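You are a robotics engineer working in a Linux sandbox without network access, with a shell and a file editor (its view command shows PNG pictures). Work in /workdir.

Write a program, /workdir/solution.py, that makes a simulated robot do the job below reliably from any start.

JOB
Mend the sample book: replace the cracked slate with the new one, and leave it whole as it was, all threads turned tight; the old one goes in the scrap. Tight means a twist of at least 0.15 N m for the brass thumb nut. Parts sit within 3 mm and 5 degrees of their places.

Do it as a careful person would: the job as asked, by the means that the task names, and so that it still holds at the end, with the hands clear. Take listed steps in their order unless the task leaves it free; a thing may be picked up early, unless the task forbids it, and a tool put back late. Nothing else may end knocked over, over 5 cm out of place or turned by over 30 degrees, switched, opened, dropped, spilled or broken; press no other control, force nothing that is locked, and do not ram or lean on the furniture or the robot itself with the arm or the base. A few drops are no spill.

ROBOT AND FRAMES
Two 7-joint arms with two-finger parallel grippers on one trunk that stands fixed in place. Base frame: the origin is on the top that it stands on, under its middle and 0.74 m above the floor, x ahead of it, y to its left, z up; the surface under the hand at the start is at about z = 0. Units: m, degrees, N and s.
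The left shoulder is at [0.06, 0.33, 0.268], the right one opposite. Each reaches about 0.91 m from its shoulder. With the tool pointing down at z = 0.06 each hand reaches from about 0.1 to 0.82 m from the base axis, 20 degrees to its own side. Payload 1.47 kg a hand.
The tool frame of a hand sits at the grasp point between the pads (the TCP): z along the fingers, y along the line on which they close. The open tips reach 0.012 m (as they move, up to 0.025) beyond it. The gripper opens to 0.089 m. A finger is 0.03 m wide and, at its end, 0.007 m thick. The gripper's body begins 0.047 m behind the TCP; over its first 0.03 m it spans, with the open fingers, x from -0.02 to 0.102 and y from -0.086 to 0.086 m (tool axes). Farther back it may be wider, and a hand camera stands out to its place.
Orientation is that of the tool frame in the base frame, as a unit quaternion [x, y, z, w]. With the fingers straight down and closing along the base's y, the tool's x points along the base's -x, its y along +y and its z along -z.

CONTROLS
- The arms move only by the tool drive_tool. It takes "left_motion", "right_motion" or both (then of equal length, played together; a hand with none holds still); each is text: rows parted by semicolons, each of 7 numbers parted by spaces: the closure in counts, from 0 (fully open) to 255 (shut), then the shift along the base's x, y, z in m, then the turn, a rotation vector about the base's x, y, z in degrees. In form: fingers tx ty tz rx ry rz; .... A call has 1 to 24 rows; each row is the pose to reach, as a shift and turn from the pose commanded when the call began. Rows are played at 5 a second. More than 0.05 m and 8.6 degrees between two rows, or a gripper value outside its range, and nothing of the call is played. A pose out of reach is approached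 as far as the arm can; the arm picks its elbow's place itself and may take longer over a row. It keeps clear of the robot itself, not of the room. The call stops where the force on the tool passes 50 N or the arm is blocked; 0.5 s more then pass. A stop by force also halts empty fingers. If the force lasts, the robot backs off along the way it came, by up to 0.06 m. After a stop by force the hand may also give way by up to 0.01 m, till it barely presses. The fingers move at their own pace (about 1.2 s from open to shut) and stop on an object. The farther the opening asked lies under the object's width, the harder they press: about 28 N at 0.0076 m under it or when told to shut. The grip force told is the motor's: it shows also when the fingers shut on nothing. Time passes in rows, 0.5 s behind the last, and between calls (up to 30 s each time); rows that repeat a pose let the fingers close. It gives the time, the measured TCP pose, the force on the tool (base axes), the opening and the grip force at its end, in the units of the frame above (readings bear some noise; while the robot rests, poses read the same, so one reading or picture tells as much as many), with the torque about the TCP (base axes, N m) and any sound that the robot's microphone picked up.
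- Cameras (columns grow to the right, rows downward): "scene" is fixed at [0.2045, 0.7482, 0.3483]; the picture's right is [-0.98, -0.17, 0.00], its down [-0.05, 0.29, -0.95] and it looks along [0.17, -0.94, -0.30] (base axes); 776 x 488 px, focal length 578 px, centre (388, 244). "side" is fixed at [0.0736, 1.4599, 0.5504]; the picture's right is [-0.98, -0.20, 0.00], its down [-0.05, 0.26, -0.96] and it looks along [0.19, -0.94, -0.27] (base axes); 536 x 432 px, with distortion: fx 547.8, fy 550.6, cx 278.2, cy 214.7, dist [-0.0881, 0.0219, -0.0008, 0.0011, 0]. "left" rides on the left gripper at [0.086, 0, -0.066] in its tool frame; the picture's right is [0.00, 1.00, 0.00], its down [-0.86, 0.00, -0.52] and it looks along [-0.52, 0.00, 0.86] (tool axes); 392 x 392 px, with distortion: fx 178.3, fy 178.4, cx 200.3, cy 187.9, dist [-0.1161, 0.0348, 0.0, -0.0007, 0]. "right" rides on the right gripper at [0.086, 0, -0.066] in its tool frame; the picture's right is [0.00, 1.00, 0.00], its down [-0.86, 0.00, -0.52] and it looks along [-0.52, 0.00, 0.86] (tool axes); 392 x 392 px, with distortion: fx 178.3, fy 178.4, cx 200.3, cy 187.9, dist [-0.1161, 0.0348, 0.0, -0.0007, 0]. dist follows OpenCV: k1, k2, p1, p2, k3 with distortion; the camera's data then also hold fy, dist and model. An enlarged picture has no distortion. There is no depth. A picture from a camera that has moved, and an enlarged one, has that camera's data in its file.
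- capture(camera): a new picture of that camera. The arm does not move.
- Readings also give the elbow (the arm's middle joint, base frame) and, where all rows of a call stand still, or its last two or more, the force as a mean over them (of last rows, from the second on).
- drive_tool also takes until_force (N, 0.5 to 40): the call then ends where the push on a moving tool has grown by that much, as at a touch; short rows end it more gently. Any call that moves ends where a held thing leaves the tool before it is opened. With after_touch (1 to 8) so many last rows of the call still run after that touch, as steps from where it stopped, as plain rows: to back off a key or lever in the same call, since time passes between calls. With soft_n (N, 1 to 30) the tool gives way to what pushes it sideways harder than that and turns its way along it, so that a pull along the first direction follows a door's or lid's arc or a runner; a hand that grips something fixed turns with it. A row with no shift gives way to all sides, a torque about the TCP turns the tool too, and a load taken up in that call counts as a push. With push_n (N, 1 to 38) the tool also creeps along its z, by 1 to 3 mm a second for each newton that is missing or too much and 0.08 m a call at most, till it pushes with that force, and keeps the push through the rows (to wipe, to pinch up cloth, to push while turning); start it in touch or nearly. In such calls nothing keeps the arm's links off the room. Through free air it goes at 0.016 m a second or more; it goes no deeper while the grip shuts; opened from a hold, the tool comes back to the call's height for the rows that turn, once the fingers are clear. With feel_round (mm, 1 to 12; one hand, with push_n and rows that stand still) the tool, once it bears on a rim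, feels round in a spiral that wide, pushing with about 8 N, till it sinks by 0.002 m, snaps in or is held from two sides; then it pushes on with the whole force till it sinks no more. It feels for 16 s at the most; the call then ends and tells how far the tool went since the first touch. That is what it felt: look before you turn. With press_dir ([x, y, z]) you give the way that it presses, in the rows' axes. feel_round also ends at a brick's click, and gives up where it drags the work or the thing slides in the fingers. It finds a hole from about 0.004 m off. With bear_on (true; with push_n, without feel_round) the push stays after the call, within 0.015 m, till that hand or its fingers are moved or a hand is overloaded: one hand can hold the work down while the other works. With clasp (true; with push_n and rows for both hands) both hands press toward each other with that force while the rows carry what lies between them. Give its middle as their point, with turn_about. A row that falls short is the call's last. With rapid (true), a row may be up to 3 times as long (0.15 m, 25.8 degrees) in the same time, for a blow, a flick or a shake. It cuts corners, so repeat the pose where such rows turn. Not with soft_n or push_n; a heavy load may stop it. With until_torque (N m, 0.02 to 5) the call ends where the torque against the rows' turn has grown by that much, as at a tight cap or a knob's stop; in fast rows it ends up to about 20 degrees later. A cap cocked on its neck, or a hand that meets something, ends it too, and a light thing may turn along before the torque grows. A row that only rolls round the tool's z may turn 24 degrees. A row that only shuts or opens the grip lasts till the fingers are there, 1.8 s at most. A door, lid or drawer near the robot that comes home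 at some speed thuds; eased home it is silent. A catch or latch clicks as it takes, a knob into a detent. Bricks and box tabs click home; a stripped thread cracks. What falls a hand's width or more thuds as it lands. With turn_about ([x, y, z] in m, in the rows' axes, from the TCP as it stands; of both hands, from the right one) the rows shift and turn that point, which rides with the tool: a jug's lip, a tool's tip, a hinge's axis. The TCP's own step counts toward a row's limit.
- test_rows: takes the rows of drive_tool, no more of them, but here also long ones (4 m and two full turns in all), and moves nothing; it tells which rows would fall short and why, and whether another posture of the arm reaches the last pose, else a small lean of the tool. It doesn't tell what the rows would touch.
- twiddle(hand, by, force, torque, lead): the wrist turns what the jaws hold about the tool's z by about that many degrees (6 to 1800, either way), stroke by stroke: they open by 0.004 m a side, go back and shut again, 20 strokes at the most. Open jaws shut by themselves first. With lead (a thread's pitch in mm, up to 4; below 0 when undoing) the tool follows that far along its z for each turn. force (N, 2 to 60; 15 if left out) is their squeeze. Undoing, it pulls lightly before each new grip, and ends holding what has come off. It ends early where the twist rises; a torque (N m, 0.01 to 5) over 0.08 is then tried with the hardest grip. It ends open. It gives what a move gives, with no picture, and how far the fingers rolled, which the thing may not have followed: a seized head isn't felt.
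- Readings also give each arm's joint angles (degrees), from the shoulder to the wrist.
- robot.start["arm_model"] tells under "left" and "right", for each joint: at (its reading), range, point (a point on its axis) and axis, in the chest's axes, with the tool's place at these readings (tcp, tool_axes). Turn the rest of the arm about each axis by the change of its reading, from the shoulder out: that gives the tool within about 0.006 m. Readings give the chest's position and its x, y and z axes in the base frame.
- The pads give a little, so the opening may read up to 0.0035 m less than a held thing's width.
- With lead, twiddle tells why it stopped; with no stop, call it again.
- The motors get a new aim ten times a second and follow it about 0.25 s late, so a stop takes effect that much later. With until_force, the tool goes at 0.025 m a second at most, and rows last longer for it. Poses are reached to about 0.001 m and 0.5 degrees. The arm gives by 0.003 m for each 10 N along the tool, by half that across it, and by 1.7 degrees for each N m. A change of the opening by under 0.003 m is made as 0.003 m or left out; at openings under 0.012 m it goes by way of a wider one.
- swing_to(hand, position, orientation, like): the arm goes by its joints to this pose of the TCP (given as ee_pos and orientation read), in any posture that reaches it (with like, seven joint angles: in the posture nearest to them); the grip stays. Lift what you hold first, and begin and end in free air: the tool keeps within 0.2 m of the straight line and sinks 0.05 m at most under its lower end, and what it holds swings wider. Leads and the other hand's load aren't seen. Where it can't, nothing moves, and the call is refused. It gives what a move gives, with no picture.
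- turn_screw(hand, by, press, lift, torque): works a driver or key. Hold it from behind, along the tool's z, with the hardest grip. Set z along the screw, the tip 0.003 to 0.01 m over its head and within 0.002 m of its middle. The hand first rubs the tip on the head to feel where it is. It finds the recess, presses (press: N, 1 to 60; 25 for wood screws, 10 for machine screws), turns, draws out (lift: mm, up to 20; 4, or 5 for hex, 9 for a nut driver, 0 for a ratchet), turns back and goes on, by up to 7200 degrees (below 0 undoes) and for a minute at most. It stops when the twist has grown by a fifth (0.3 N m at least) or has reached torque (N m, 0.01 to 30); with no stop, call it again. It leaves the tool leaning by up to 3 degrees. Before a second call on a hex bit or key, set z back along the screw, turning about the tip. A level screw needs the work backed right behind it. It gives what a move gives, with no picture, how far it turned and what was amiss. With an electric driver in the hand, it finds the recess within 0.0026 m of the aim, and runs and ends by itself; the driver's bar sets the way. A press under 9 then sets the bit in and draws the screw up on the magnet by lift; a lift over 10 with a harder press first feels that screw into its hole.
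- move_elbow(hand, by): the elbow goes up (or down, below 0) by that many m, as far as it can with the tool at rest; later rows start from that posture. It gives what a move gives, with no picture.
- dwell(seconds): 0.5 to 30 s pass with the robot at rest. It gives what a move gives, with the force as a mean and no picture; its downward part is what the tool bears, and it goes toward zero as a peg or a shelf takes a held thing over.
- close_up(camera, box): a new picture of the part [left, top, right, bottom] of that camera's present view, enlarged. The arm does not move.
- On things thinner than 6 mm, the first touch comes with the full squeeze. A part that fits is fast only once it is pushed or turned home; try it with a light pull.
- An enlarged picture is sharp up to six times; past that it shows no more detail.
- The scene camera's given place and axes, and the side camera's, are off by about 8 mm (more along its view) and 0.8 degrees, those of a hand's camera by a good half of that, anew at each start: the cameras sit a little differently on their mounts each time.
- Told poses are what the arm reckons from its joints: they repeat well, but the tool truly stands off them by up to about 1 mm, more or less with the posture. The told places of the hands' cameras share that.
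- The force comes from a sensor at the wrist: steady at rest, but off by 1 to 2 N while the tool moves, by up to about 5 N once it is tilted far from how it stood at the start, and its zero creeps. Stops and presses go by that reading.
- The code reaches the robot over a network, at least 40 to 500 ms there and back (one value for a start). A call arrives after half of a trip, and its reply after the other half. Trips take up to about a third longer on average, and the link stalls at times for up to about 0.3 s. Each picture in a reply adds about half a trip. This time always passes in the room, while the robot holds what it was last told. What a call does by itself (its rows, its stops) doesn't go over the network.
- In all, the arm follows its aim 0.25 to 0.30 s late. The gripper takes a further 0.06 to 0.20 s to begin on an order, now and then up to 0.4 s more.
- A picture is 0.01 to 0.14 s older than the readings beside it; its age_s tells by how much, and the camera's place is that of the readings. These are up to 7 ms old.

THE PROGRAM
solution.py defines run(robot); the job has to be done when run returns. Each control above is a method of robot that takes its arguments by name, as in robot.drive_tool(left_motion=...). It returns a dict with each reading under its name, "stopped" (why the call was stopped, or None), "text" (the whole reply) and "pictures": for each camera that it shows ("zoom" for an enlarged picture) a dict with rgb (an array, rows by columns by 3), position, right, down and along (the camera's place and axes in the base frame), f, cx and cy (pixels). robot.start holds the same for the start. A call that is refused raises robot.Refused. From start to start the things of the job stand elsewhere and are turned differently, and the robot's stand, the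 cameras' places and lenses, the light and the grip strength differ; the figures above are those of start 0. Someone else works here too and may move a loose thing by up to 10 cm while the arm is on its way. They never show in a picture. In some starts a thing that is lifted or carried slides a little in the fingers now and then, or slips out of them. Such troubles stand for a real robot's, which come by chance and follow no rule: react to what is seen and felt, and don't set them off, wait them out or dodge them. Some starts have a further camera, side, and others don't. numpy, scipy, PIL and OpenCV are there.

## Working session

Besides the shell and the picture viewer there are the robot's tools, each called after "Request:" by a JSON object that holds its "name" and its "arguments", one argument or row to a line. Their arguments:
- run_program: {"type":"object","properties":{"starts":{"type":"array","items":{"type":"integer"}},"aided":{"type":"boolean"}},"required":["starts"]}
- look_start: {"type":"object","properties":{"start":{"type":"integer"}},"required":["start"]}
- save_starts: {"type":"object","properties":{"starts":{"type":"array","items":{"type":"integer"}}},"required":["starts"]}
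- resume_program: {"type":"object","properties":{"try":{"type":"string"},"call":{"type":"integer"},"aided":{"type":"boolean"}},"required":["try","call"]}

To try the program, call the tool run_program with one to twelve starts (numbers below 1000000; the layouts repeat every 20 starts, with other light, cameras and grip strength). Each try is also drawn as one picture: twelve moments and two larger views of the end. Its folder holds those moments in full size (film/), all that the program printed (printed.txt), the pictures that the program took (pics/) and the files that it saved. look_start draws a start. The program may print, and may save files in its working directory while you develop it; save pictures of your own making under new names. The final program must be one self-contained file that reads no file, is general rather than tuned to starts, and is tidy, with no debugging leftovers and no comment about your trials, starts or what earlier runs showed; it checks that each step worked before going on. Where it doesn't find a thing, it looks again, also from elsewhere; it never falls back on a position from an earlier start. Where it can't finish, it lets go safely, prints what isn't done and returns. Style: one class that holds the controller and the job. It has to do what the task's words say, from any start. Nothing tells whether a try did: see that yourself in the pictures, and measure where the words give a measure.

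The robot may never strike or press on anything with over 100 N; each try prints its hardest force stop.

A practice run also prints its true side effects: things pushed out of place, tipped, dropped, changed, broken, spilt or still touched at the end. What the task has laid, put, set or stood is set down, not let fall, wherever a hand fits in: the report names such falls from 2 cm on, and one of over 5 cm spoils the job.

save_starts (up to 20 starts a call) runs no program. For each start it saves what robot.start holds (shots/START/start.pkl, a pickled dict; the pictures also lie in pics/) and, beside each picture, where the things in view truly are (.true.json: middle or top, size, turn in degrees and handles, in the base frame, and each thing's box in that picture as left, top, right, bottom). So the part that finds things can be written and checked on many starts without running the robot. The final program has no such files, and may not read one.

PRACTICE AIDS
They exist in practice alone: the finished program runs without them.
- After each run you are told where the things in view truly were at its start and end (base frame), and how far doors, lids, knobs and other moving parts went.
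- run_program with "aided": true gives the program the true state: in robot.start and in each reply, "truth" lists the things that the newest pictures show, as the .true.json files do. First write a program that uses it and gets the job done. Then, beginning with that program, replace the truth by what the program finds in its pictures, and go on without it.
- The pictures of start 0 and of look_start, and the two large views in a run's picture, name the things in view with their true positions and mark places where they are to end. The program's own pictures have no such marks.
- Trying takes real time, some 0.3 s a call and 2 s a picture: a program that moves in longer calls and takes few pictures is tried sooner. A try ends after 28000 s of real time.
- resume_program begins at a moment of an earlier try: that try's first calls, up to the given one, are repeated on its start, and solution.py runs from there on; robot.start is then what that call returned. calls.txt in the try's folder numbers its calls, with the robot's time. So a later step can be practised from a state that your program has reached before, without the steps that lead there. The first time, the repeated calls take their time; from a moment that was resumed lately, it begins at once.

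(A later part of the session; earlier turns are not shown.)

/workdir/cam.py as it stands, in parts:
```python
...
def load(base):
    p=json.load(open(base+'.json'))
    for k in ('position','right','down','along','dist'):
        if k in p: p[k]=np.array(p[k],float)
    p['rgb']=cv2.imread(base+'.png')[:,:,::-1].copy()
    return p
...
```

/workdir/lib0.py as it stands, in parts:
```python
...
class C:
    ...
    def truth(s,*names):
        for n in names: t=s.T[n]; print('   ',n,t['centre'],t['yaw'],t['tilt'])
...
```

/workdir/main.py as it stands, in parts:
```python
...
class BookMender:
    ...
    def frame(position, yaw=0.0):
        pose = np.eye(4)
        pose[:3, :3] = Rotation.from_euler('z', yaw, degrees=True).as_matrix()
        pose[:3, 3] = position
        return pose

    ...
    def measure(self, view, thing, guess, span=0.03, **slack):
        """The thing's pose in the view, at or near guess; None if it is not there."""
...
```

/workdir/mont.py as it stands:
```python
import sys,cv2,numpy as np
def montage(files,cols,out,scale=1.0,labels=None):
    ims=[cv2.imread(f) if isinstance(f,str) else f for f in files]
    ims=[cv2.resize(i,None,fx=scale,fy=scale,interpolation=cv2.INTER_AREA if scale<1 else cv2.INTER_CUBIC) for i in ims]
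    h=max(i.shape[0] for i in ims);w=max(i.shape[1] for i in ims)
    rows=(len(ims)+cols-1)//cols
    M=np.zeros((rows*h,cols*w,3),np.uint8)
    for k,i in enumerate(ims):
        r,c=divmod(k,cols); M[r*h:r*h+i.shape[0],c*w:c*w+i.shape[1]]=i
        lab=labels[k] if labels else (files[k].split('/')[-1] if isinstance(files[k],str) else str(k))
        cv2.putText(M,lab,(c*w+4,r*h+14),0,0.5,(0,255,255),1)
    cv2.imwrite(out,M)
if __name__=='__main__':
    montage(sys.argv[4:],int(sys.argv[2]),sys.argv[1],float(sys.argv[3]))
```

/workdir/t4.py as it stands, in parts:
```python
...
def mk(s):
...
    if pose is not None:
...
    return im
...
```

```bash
            if pose is None:
                self.search(cover)
                raise RuntimeError('the book was not where it had been')
            sightings.append((view, self.trace(view, cover, pose, 0.002)))

        def unpack(values):
            return self.nudge(values[:6]), cover.pose @ self.nudge([*values[6:8], 0, 0, 0, values[8]])

        def residuals(values):
            error, pose = unpack(values)
            return np.concatenate([self.misfit(view, marks, pose, values[9:], view.told @ error)
                                   for view, marks in sightings] + [values[:6] / 0.02])

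        values = np.zeros(11)
        for scale in (5.0, 0.6):
            values = least_squares(residuals, values, loss='cauchy', f_scale=scale, x_scale='jac').x
        error, pose = unpack(values)
        worst = max(np.median(abs(self.misfit(view, marks, pose, values[9:], view.told @ error)))
                    for view, marks in sightings)
        if worst > 0.9:
            raise RuntimeError('the pictures of the cover do not agree')
        self.mount_error[self.hand], cover.pose = error, pose

    def grip_pose(self, pose, shape, way):
        """The tool pose that holds a thing by its middle; way is the camera's side, from the thing's x."""
        return pose @ self.frame((0, 0, GRIP_HEIGHT[shape]), way) @ FINGERS_DOWN

    def ways(self, pose, hand, flipped=False):
        """The ways round that a hand can take a plate at this pose, the easier first."""
        turns = {way: abs(self.wrist_turn(self.grip_pose(pose, 'plate', way), hand)) for way in (0, 180)}
        return [way for way in sorted(turns, key=turns.get) if turns[way] <= WRIST_RANGE[flipped]]

    def approach(self, thing):
        """The hand, the wrist posture and the way round with which to take a thing."""
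        xy = thing.pose[:2, 3]
        for hand, flipped in ((self.book_hand, False), ('right', False), ('right', True)):
            if self.reaches(xy, hand, flipped):
                break
        else:
            raise RuntimeError('the %s is out of reach' % thing.name)
        if thing.shape == 'nut':
            return hand, flipped, 30 * round((self.polar(xy, hand)[1] + 45 * flipped - self.yaw(thing.pose)) / 30)
        ways = self.ways(thing.pose, hand, flipped)
        fitting = [way for way in self.ways(self.stack[-1].pose, self.book_hand) if way in ways]
        return hand, flipped, (fitting + ways)[0]

    def locate(self, thing):
        """Hover over a thing and measure its pose; look round for it if it has gone."""
        for _ in range(5):
            hand, flipped, way = self.approach(thing)
            hover = self.at_height(self.grip_pose(self.level(thing.pose), thing.shape, way), TRAVEL_HEIGHT)
            self.take_posture(hand, flipped, hover)
            self.travel(hover)
            pose = self.measure(self.look(thing.pose, thing.shape), thing, thing.pose)
            if pose is None:
                pose = self.measure(self.look(), thing, thing.pose, span=0.13)
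            if pose is None:
                self.search(thing)
                continue
            moved, thing.pose = self.gap(pose, thing.pose), self.level(pose) if self.tilt(pose) < 3 else pose
            if moved < 0.02 and self.approach(thing)[:2] == (hand, flipped):
                return
        raise RuntimeError('the %s cannot be made out' % thing.name)

    def locate_past_load(self, thing, way, aside):
        """Measure a thing's pose from beside it, looking past what the hand holds."""
        for _ in range(4):
            over = self.at_height(self.grip_pose(self.level(thing.pose), 'plate', way), TRAVEL_HEIGHT)
            headroom = self.clearance(self.tall)

            def ease(pose):
                distance, (near, far) = self.polar(pose[:2, 3])[0], REACH[False]
                return min(distance - near, far - distance, self.on_map(headroom, pose[:2, 3]) - 0.1)

            self.travel(max((over @ self.frame((-0.025, side * aside, 0)) for side in (-1, 1)), key=ease))
            pose = self.measure(self.look(thing.pose, thing.shape), thing, thing.pose, height_slack=0.0005,
                                tilt_slack=0.2)
            if pose is None:
                self.search(thing)
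                continue
            moved, thing.pose = self.gap(pose, thing.pose), self.level(pose, thing.pose[2, 3])
            if moved < 0.02:
                return
        raise RuntimeError('the %s cannot be made out' % thing.name)

    def inspect_load(self):
        """Measure how the held thing sits in the fingers. False if it cannot be made out."""
        guess = self.tool() @ self.in_hand
        view = self.look(guess, self.held.shape, 0.012)
        pose = self.fit(view, self.held, guess, height_slack=0.003)
        if pose is not None:
            self.in_hand = np.linalg.inv(self.tool()) @ pose
        return pose is not None

    # ------------------------------------------------------------------ handling

    def lower_open_hand(self, grip, thing):
        """Bring the open fingers down either side of a thing."""
        self.set_opening(OPENING[thing.shape])
        self.move(self.shifted(grip, z=0.03))
        if self.move(grip, step=0.005, until_force=5.0) and self.gap(self.tool(), grip) > 0.003:
            raise RuntimeError('the fingers met something on the way to the %s' % thing.name)

    def close_on(self, thing):
        self.set_opening(0.0)
        if not self.holds(thing):
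            raise RuntimeError('the fingers missed the %s' % thing.name)

    def take_up(self, thing):
        """Count a thing as held, and no longer as part of the book."""
        self.held, self.in_hand = thing, np.linalg.inv(self.tool()) @ thing.pose
        if thing in self.stack:
            self.stack.remove(thing)
            if not self.stack:
                self.stack.append(self.thing('sample', 'plate', None))
                self.things.append(self.stack[-1])
            self.stack[-1].pose = self.shifted(thing.pose, z=-SIZE['plate'][2])

    def pick(self, thing):
        """Take a thing that has just been located, and lift it straight up."""
        in_book = thing in self.stack
        if not in_book and self.on_table(thing):
            thing.pose = self.level(thing.pose, SIZE[thing.shape][2])
        grip = self.grip_pose(thing.pose, thing.shape, self.approach(thing)[2])
        self.lower_open_hand(grip, thing)
        unloaded = self.force()
        self.close_on(thing)
        x, y, _ = (self.force() - unloaded) / SIDE_STIFFNESS
        self.take_up(thing)
        lift = POST_TOP + 0.02 - thing.pose[2, 3] if in_book else 0.01
        self.move(self.shifted(grip, x, y, 0.002))
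        if self.move(self.shifted(grip, x, y, lift), step=0.005, until_force=7.0):
            raise RuntimeError('the %s is caught' % thing.name)
        self.rise()

    def let_go(self):
        thing, self.held = self.held, None
        thing.pose = self.level(self.tool() @ self.in_hand)
        self.set_opening(OPENING[thing.shape])
        self.move(self.shifted(self.aim[self.hand], z=0.025), step=0.008)
        self.rise()

    def lay_down(self, over, floor):
        """Lay the held thing level under the tool pose over, on a floor at this height. False if it is blocked."""
        self.travel(over)
        clear = 0.012 if self.inspect_load() else 0.04
        lying = self.level(self.tool() @ self.in_hand, floor + SIZE[self.held.shape][2])
        goal = lying @ np.linalg.inv(self.in_hand)
        self.move(self.shifted(goal, z=0.06))
        if not self.move(self.shifted(goal, z=clear), step=0.005, until_force=3.0):
            if not self.move(self.shifted(goal, z=-0.006), step=0.0015, until_force=3.0):
                raise RuntimeError('the %s found nothing to rest on' % self.held.name)
        if self.tool()[2, 3] > goal[2, 3] + clear / 2:
            self.rise()
            return False
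        self.let_go()
        return True

    def lay_aside(self):
        """Lay the held thing on a free part of the table."""
        thing = self.held
        for _ in range(3):
            if self.lay_down(self.free_spot(thing), 0.0):
                return
            thing.pose = self.tool() @ self.in_hand
            self.free &= ~self.footprint(thing)
        raise RuntimeError('no free place was found for the %s' % thing.name)

    def probe(self, goal, top, bottom):
        """Sink in small steps from top to bottom above goal, yielding to side forces.

        Gives the goal as corrected, the height reached, and the force met there, or None.
        """
        self.move(self.shifted(goal, z=top), step=0.004, rest=3)
        unloaded = self.force()
        for height in np.arange(top - 0.0013, bottom - 0.0007, -0.0013):
            self.move(self.shifted(goal, z=height), rest=3)
            push = self.force() - unloaded
            if push[2] > 1.5:
                return goal, height, push
            if np.linalg.norm(push[:2]) > 1.0:
                goal = self.shifted(goal, *push[:2] / SIDE_STIFFNESS)
        return goal, bottom, None

    def feed_over(self, goal, tip, pivot=None):
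        """Work the held thing's hole down over a tip at this height above goal; gives the goal as corrected.

        With a pivot, the thing is already on the post there, and can only swing about it.
        """
        if pivot is None:
            rounds = [(radius * math.cos(angle), radius * math.sin(angle))
                      for radius, count in ((0.0018, 6), (0.0035, 10)) for angle in np.arange(count) * math.tau / count]
        else:
            along = (goal[:2, 3] - pivot) / np.linalg.norm(goal[:2, 3] - pivot)
            across = np.array([-along[1], along[0]])
            rounds = [side * radius * across for radius in (0.0015, 0.003, 0.0045) for side in (-1, 1)]

        def corrected(pose, shift):
            if pivot is None:
                return self.shifted(pose, *shift)
            swing = self.frame((*pivot, 0), math.degrees(shift @ across / (PIN_X - POST_X)))
            return self.shifted(swing @ self.frame((*-pivot, 0)) @ pose, *(shift @ along) * along)

        for offset in [(0.0, 0.0)] + rounds:
            trial = corrected(goal, np.array(offset))
            for _ in range(5):
                trial, height, push = self.probe(trial, tip + 0.002, tip - 0.0032)
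                if push is None:
                    return trial
                self.move(self.shifted(trial, z=tip + 0.002))
                sideways = np.linalg.norm(push[:2])
                if sideways < 0.45:
                    break
                trial = corrected(trial, 0.0006 * push[:2] / sideways)
        raise RuntimeError('the %s does not go on' % self.held.name)

    def line_up(self, seat):
        """Hold the load just over the post; gives the tool pose that would put it at seat, and the post's height."""
        depth = SIZE[self.held.shape][2]
        tip = POST_TOP - (seat[2, 3] - depth)
        for _ in range(3):
            self.travel(self.shifted(seat @ np.linalg.inv(self.in_hand), z=tip + 0.012))
            before = self.in_hand
            if not self.inspect_load() or self.tilt(self.in_hand) > 12:
                break
            if self.gap(before, self.in_hand) < 0.003:
                return seat @ np.linalg.inv(self.in_hand), tip
        name = self.held.name
        self.lay_aside()
        raise RuntimeError('the %s has shifted in the fingers' % name)

    def thread_plate(self):
        """Put the held plate on the book's post and pin, and let go once it lies on the stack."""
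        plate, top = self.held, self.stack[-1]
        way = 0 if self.in_hand[0, 0] > 0 else 180
        if (self.hand, self.flipped) != (self.book_hand, False) or way not in self.ways(top.pose, self.hand):
            return self.lay_aside()
        self.locate_past_load(top, way, 0.09)
        seat = self.shifted(top.pose, z=SIZE['plate'][2])
        goal, tip = self.line_up(seat)
        goal = self.feed_over(goal, tip)
        post = self.carry(goal @ self.in_hand, (POST_X, 0, 0))[:2]
        goal = self.feed_over(goal, tip - (POST_TOP - PIN_TOP), post)
        if not self.move(self.shifted(goal, z=0.004), step=0.003, until_force=4.0):
            self.move(self.shifted(goal, z=-0.004), step=0.001, until_force=3.0)
        if abs(self.tool()[2, 3] - goal[2, 3]) > 0.003:
            raise RuntimeError('the %s does not go home' % plate.name)
        self.let_go()

    def scrap_plate(self):
        """Lay the held plate in the middle of the tray."""
        if self.flipped or not self.reaches(self.tray.pose[:2, 3]):
            return self.lay_aside()
        self.locate_past_load(self.tray, self.ways(self.tray.pose, self.hand)[0], 0.125)
        over = self.grip_pose(self.tray.pose, 'plate', self.ways(self.tray.pose, self.hand)[0])
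        if not self.lay_down(self.at_height(over @ self.frame((-self.in_hand[0, 3], 0, 0)), TRAVEL_HEIGHT), TRAY_FLOOR):
            raise RuntimeError('something is in the way in the tray')

    # ------------------------------------------------------------------ the nut

    def stroke_start(self, sense):
        """The tool's yaw at the start of a stroke on the nut in this sense, square with the nut's flats."""
        azimuth, flat = self.polar(self.nut.pose[:2, 3])[1], self.yaw(self.nut.pose)
        return flat + 30 * round((azimuth - sense * STROKE / 2 - flat) / 30)

    def roll(self, angle, rise, step=22.0, rest=0, **guard):
        start = self.aim[self.hand]
        return self.move(self.shifted(start @ self.frame((0, 0, 0), -angle), z=rise), turn_step=step, rest=rest, **guard)

    def unscrew(self):
        """Turn the nut off its post, stroke by stroke, under a light pull that tells when it is free."""
        nut, pull, lead = self.nut, 0.0012, THREAD_PITCH * STROKE / 360
        height = max(nut.pose[2, 3], COVER_TOP + SIZE['nut'][2])
        grip = self.upright(nut.pose[:2, 3], height + GRIP_HEIGHT['nut'], self.stroke_start(1))
        self.travel(self.at_height(grip, TRAVEL_HEIGHT))
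        self.lower_open_hand(grip, nut)
        for _ in range(24):
            self.move(grip, turn_step=22.0, rest=3)
            unloaded = self.force()
            self.close_on(nut)
            self.roll(10.0, pull)
            self.roll(STROKE - 10.0, lead, rest=3)
            if (self.force() - unloaded)[2] > -1.8:
                if not self.move(self.shifted(self.aim[self.hand], z=0.008), step=0.001, until_force=3.0):
                    nut.pose = self.level(self.shifted(self.tool(), z=pull - GRIP_HEIGHT['nut']))
                    self.take_up(nut)
                    return self.rise()
            self.set_opening(OPENING['nut'])
            grip = self.shifted(grip, z=lead)
        raise RuntimeError('the nut does not come off')

    def screw_on(self):
        """Put the held nut on the post and turn it until it is tight."""
        nut, cover = self.nut, self.stack[-1]
        if (self.hand, self.flipped) != (self.book_hand, False):
            return self.lay_aside()
        self.locate_past_load(cover, self.ways(cover.pose, self.hand)[0], 0.05)
        post = self.carry(cover.pose, (POST_X, 0, SIZE['nut'][2] + THREAD_LENGTH))
        start = self.polar(post[:2])[1] + STROKE / 2
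        goal, tip = self.line_up(self.frame(post, start + self.yaw(FINGERS_DOWN @ self.in_hand)))
        goal = self.feed_over(goal, tip)
        goal, height, push = self.probe(goal, 0.001, -0.004)
        self.held, nut.pose = None, self.level(self.tool() @ self.in_hand)
        lead = THREAD_PITCH * STROKE / 360
        self.roll(-STROKE, -lead, step=12.0, rest=3, until_torque=0.12)
        grip = self.upright(nut.pose[:2, 3], nut.pose[2, 3] + GRIP_HEIGHT['nut'], start)
        for _ in range(24):
            self.set_opening(OPENING['nut'])
            grip = self.shifted(grip, z=-lead)
            self.move(grip, turn_step=22.0, rest=3)
            self.close_on(nut)
            if self.roll(-STROKE, -lead, step=12.0, rest=3, until_torque=0.12):
                break
        for _ in range(6):
            self.roll(-3.0, 0.0, rest=3)
        self.set_opening(OPENING['nut'])
        nut.pose = self.level(nut.pose, COVER_TOP + SIZE['nut'][2])
        self.rise()

    # ------------------------------------------------------------------ the job

    def on_table(self, thing):
        return abs(thing.pose[2, 3] - SIZE[thing.shape][2]) < 0.006 and self.tilt(thing.pose) < 3

    def aside(self, thing):
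        return self.on_table(thing) and not self.in_tray(thing)

    def in_tray(self, thing):
        corners = self.carry(np.linalg.inv(self.tray.pose) @ thing.pose, self.corners(*SIZE[thing.shape][:2]))
        return bool(np.all(abs(corners[:, :2]) < np.array(SIZE['tray'][:2]) / 2) and np.all(corners[:, 2] < 0))

    def in_book(self, plate):
        seat = self.shifted(self.stack[-1].pose, z=SIZE['plate'][2])
        if self.gap(plate.pose, seat) > 0.004 or np.linalg.norm(self.turn(plate.pose, seat)) > 3:
            return False
        plate.pose = self.level(plate.pose, seat[2, 3])
        self.stack.append(plate)
        return True

    def recover(self):
        """After a mishap, get the hand clear, with its load if it still has one."""
        if self.held is None and self.closure[self.hand] == 255:
            self.set_opening(max(self.width() + 0.014, OPENING['nut']))
        self.rise()

    def attempt(self, step, tries=3):
        """Repeat a step until it reports success."""
        for _ in range(tries):
            try:
                if step() is not False:
                    return
            except (RuntimeError, self.robot.Refused) as trouble:
                print('Trying again:', trouble)
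                self.recover()
        raise RuntimeError('a step failed %d times' % tries)

    def bring(self, thing, arrived, put):
        """Move a thing with put until a picture shows that it has arrived."""
        def step():
            if self.held is None:
                self.locate(thing)
                if arrived(thing):
                    return True
                self.pick(thing)
            put()
            return False

        self.attempt(step, tries=9)

    def open_book(self):
        """Take off the nut and the plates down to the cracked slate; gives the plates laid aside."""
        self.locate(self.cover)
        self.nut.pose = self.cover.pose @ self.frame((POST_X, 0, SIZE['nut'][2]))
        self.locate(self.nut)
        self.unscrew()
        self.bring(self.nut, self.aside, self.lay_aside)
        self.to_do.pop(0)
        lifted = []
        while True:
            plate = self.stack[-1]
            self.attempt(lambda: self.locate(plate))
            if np.linalg.norm((plate.colour - SLATE)[:2]) < 0.15:
                return lifted
            self.bring(plate, self.aside, self.lay_aside)
            lifted.append(plate)

    def mend(self):
        self.hand = 'left'
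        self.rise(SWING_HEIGHT)
        self.hand = 'right'
        self.rise(SWING_HEIGHT)
        self.hand = 'left'
        self.rest_arm()
        self.hand = 'right'
        self.survey()
        self.attempt(self.calibrate)
        if not all(self.reaches(self.carry(self.cover.pose, (x, 0, 0))[:2]) for x in (0.0, POST_X)):
            self.book_hand = 'left'
            self.take_posture('left', False, self.upright((0.32, 0.1), 0, -40))
            self.attempt(self.calibrate)
        lifted = self.open_book()
        cracked = self.stack[-1]
        cracked.name, cracked.colour = 'cracked slate', self.new_slate.colour
        self.bring(cracked, self.in_tray, self.scrap_plate)
        self.to_do.pop(0)
        self.bring(self.new_slate, self.in_book, self.thread_plate)
        self.to_do.pop(0)
        for plate in reversed(lifted):
            self.bring(plate, self.in_book, self.thread_plate)
        self.to_do.pop(0)
        self.locate(self.nut)
        self.pick(self.nut)
        self.screw_on()
        self.to_do.pop(0)

    def run(self):
        try:
            self.mend()
        except (RuntimeError, self.robot.Refused) as trouble:
            print('Stopped:', trouble)
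        print('Not done: ' + '; '.join(self.to_do) if self.to_do else 'The book is mended.')


def run(robot):
    BookMender(robot).run()
E
cat > t4.py <<'E'
import sys,pickle,json,glob,time,numpy as np,cv2,types
import main,cam
from main import *
np.set_printoptions(precision=4,suppress=True,linewidth=200)
def mk(s):
    r=types.SimpleNamespace(start=pickle.load(open(f'shots/{s}/start.pkl','rb')))
    return BookMender(r)
def view(m,base,width=0.0888):
    p=cam.load(base); T=m.told_pose(p)@np.linalg.inv(m.bracket['right'])
    m.reading=dict(m.reading); m.reading['right_ee_pos']=T[:3,3]; m.reading['right_orientation']=Rotation.from_matrix(T[:3,:3]).as_quat(); m.reading['right_grip_width']=width
    return m.read_picture(p)
def draw(m,v,thing,pose):
    im=cv2.resize(np.uint8(v.rgb[...,::-1]*(0.6+0.4*v.clear[...,None])),None,fx=2,fy=2,interpolation=cv2.INTER_CUBIC)
    if pose is not None:
        mk_=m.trace(v,thing,pose,0.002)
        for p in mk_.seen: cv2.circle(im,tuple(int(round((x*2+.5)*16)) for x in p),20,(0,255,0),-1,cv2.LINE_AA,4)
        for p in m.project(v,m.carry(pose,m.edges(v,thing.shape,pose)[0])): cv2.circle(im,tuple(int(round((x*2+.5)*16)) for x in p),10,(0,0,255),-1,cv2.LINE_AA,4)
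    return im
def show(m,p): return None if p is None else (np.round(p[:3,3]*1000,1).tolist(),round(m.yaw(p),2),round(m.tilt(p),2))
if __name__=='__main__':
  for s in (4,8,9,13,14,18):
    m=mk(s); T=json.load(open(f'runs/014_start{s}/truth.json'))
    fs=sorted(glob.glob(f'runs/014_start{s}/pics/0*_right.png'))[1:4]
    print('==',s,[(T[n]['centre'],T[n]['yaw']) for n in ('sample book cover','new slate','scrap tray')])
    for f in fs[1:2]:
        v=view(m,f[:-4]); t=time.time()
        for th,h in ((m.cover,.066),(m.new_slate,.01),(m.tray,.026)):
            c=m.candidates(v,th,np.array([0.33,-0.17]),0.52,h,3); print('  ',th.name,[show(m,p) for p in c])
            if c and th is m.cover: m.cover.pose=c[0]
        print(time.time()-t)
    for f in sorted(glob.glob(f'runs/014_start{s}/pics/0*_zoom.png')):
        v=view(m,f[:-4]); t=time.time(); p=m.measure(v,m.cover,m.cover.pose); print(f[-12:],show(m,p),round(time.time()-t,2))
E
python3 t4.py
```

```text
== 4 [([0.193, -0.188, 0.061], -93.0), ([0.345, -0.288, 0.005], -110.0), ([0.326, 0.061, 0.013], -103.0)]
   cover [([198.0, -191.0, 66.0], -92.0, 0.0), ([363.0, -275.0, 66.0], -112.0, 0.0), ([135.0, -266.0, 66.0], -176.0, 0.0)]
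   new slate [([345.0, -290.0, 10.0], -112.0, 0.0), ([153.0, -215.0, 10.0], 84.0, 0.0)]
   scrap tray [([330.0, 49.0, 26.0], 76.0, 0.0), ([342.0, 100.0, 26.0], 76.0, 0.0), ([318.0, -2.0, 26.0], 76.0, 0.0)]
3.84407639503479
019_zoom.png ([189.0, -190.6, 59.1], -93.08, 1.78) 0.42
021_zoom.png ([193.3, -191.3, 61.1], -92.6, 3.28) 0.03
024_zoom.png ([190.7, -171.6, 76.3], -91.16, 12.79) 0.05
026_zoom.png ([195.6, -190.4, 59.0], -92.7, 1.0) 0.03
030_zoom.png ([195.2, -192.6, 57.3], -92.74, 0.41) 0.04
== 8 [([0.343, -0.161, 0.061], -45.0), ([0.204, -0.405, 0.005], 64.0), ([0.285, 0.159, 0.013], -56.0)]
   cover [([345.0, -158.0, 66.0], -44.0, 0.0), ([243.0, -362.0, 66.0], -116.0, 0.0)]
   new slate [([204.0, -404.0, 10.0], 64.0, 0.0), ([336.0, -176.0, 10.0], 128.0, 0.0)]
   scrap tray [([291.0, 157.0, 26.0], 124.0, 0.0), ([321.0, 115.0, 26.0], 124.0, 0.0), ([261.0, 199.0, 26.0], 124.0, 0.0)]
3.8567988872528076
019_zoom.png ([342.3, -159.3, 67.1], -45.01, 0.73) 0.03
021_zoom.png ([340.2, -157.4, 71.4], -45.2, 2.62) 0.03
024_zoom.png ([336.5, -162.2, 73.2], -44.12, 3.84) 0.41
026_zoom.png ([335.6, -157.9, 73.7], -44.9, 0.83) 0.41
030_zoom.png ([340.4, -162.4, 67.3], -44.9, 0.15) 0.04
== 9 [([0.171, -0.083, 0.061], -103.0), ([0.361, -0.035, 0.005], 179.0), ([0.222, 0.202, 0.013], -75.0)]
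   cover [([171.0, -86.0, 66.0], -104.0, 0.0), ([360.0, -50.0, 66.0], 0.0, 0.0)]
   new slate [([360.0, -38.0, 10.0], 180.0, 0.0), ([117.0, -95.0, 10.0], 76.0, 0.0)]
   scrap tray [([225.0, 193.0, 26.0], 104.0, 0.0), ([240.0, 145.0, 26.0], 108.0, 0.0), ([210.0, 241.0, 26.0], 108.0, 0.0)]
3.9707746505737305
019_zoom.png ([170.4, -87.0, 71.0], -103.86, 1.7) 0.03
021_zoom.png ([174.5, -83.7, 73.0], -104.25, 3.66) 0.03
024_zoom.png ([170.8, -78.1, 72.2], -102.22, 2.78) 0.03
026_zoom.png ([173.3, -83.3, 68.3], -103.35, 0.4) 0.03
030_zoom.png ([173.4, -83.4, 68.5], -103.36, 0.19) 0.03
== 13 [([0.356, -0.184, 0.061], -78.0), ([0.42, -0.467, 0.005], -73.0), ([0.178, 0.078, 0.013], -72.0)]
   cover [([363.0, -182.0, 66.0], -76.0, 0.0), ([435.0, -431.0, 66.0], -72.0, 0.0)]
   new slate [([426.0, -464.0, 10.0], -72.0, 0.0), ([441.0, -512.0, 10.0], 108.0, 0.0), ([345.0, -203.0, 10.0], 92.0, 0.0)]
   scrap tray [([189.0, 79.0, 26.0], 108.0, 0.0), ([204.0, 31.0, 26.0], 108.0, 0.0), ([174.0, 127.0, 26.0], 108.0, 0.0)]
3.8434085845947266
019_zoom.png ([363.5, -182.1, 69.5], -78.04, 1.04) 0.03
021_zoom.png ([360.8, -174.9, 72.3], -78.58, 2.85) 0.03
024_zoom.png ([348.4, -177.6, 73.1], -76.95, 3.29) 0.39
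026_zoom.png ([353.9, -176.9, 69.5], -77.74, 0.23) 0.4
030_zoom.png ([354.1, -177.2, 68.6], -77.78, 0.29) 0.41
== 14 [([0.236, -0.135, 0.061], -150.0), ([0.211, -0.318, 0.005], -43.0), ([0.307, 0.133, 0.013], -106.0)]
   cover [([240.0, -149.0, 66.0], -152.0, 0.0), ([243.0, -311.0, 66.0], -44.0, 0.0)]
   new slate [([210.0, -332.0, 10.0], -44.0, 0.0), ([246.0, -368.0, 10.0], 136.0, 0.0)]
   scrap tray [([315.0, 112.0, 26.0], 72.0, 0.0), ([300.0, 64.0, 26.0], 72.0, 0.0), ([330.0, 160.0, 26.0], 72.0, 0.0)]
3.876145601272583
019_zoom.png ([231.2, -143.0, 69.2], -150.05, 1.35) 0.43
021_zoom.png ([241.6, -143.3, 73.8], -151.67, 1.97) 0.43
024_zoom.png ([243.1, -132.3, 71.6], -148.83, 2.18) 0.4
026_zoom.png ([241.4, -139.8, 68.5], -149.82, 0.44) 0.43
030_zoom.png ([241.0, -140.3, 67.5], -149.86, 0.72) 0.41
== 18 [([0.216, -0.287, 0.061], -81.0), ([0.323, -0.214, 0.005], -85.0), ([0.318, 0.097, 0.013], -93.0)]
   cover [([216.0, -287.0, 66.0], -80.0, 0.0), ([342.0, -224.0, 66.0], 96.0, 0.0)]
   new slate [([318.0, -218.0, 10.0], -84.0, 0.0), ([174.0, -326.0, 10.0], 100.0, 0.0)]
   scrap tray [([315.0, 88.0, 26.0], 88.0, 0.0), ([315.0, 37.0, 26.0], 88.0, 0.0), ([318.0, 139.0, 26.0], 88.0, 0.0)]
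3.826019287109375
019_zoom.png ([210.7, -289.8, 63.8], -81.08, 1.92) 0.03
021_zoom.png ([205.7, -297.2, 39.6], -83.92, 10.12) 0.05
024_zoom.png ([220.3, -284.5, 68.6], -79.52, 2.87) 0.41
026_zoom.png ([219.8, -285.4, 69.4], -80.59, 0.28) 0.04
030_zoom.png ([221.0, -292.9, 62.9], -80.61, 0.55) 0.03
```

```bash
cd /workdir; cat > t5.py <<'E'
from t4 import *
from mont import montage
ims=[]
for s,fs in ((4,(21,24,30)),(18,(21,24,26))):
    m=mk(s); T=json.load(open(f'runs/014_start{s}/truth.json')); c=T['sample book cover']
    view(m,f'runs/014_start{s}/pics/011_right')
    m.cover.pose=m.frame((*c['centre'][:2],.066),c['yaw'])
    for n in fs:
        v=view(m,f'runs/014_start{s}/pics/{n:03d}_zoom'); p=m.measure(v,m.cover,m.cover.pose); ims.append(draw(m,v,m.cover,p)); print(show(m,p))
montage(ims,3,'v/a.png',0.8)
E
python3 t5.py
```

```text
([193.3, -191.3, 61.1], -92.6, 3.28)
([195.0, -185.3, 61.9], -91.69, 3.33)
([195.2, -192.6, 57.3], -92.74, 0.41)
([205.7, -297.3, 39.6], -83.93, 10.1)
([220.3, -284.5, 68.6], -79.52, 2.87)
([219.8, -285.4, 69.4], -80.59, 0.31)
```

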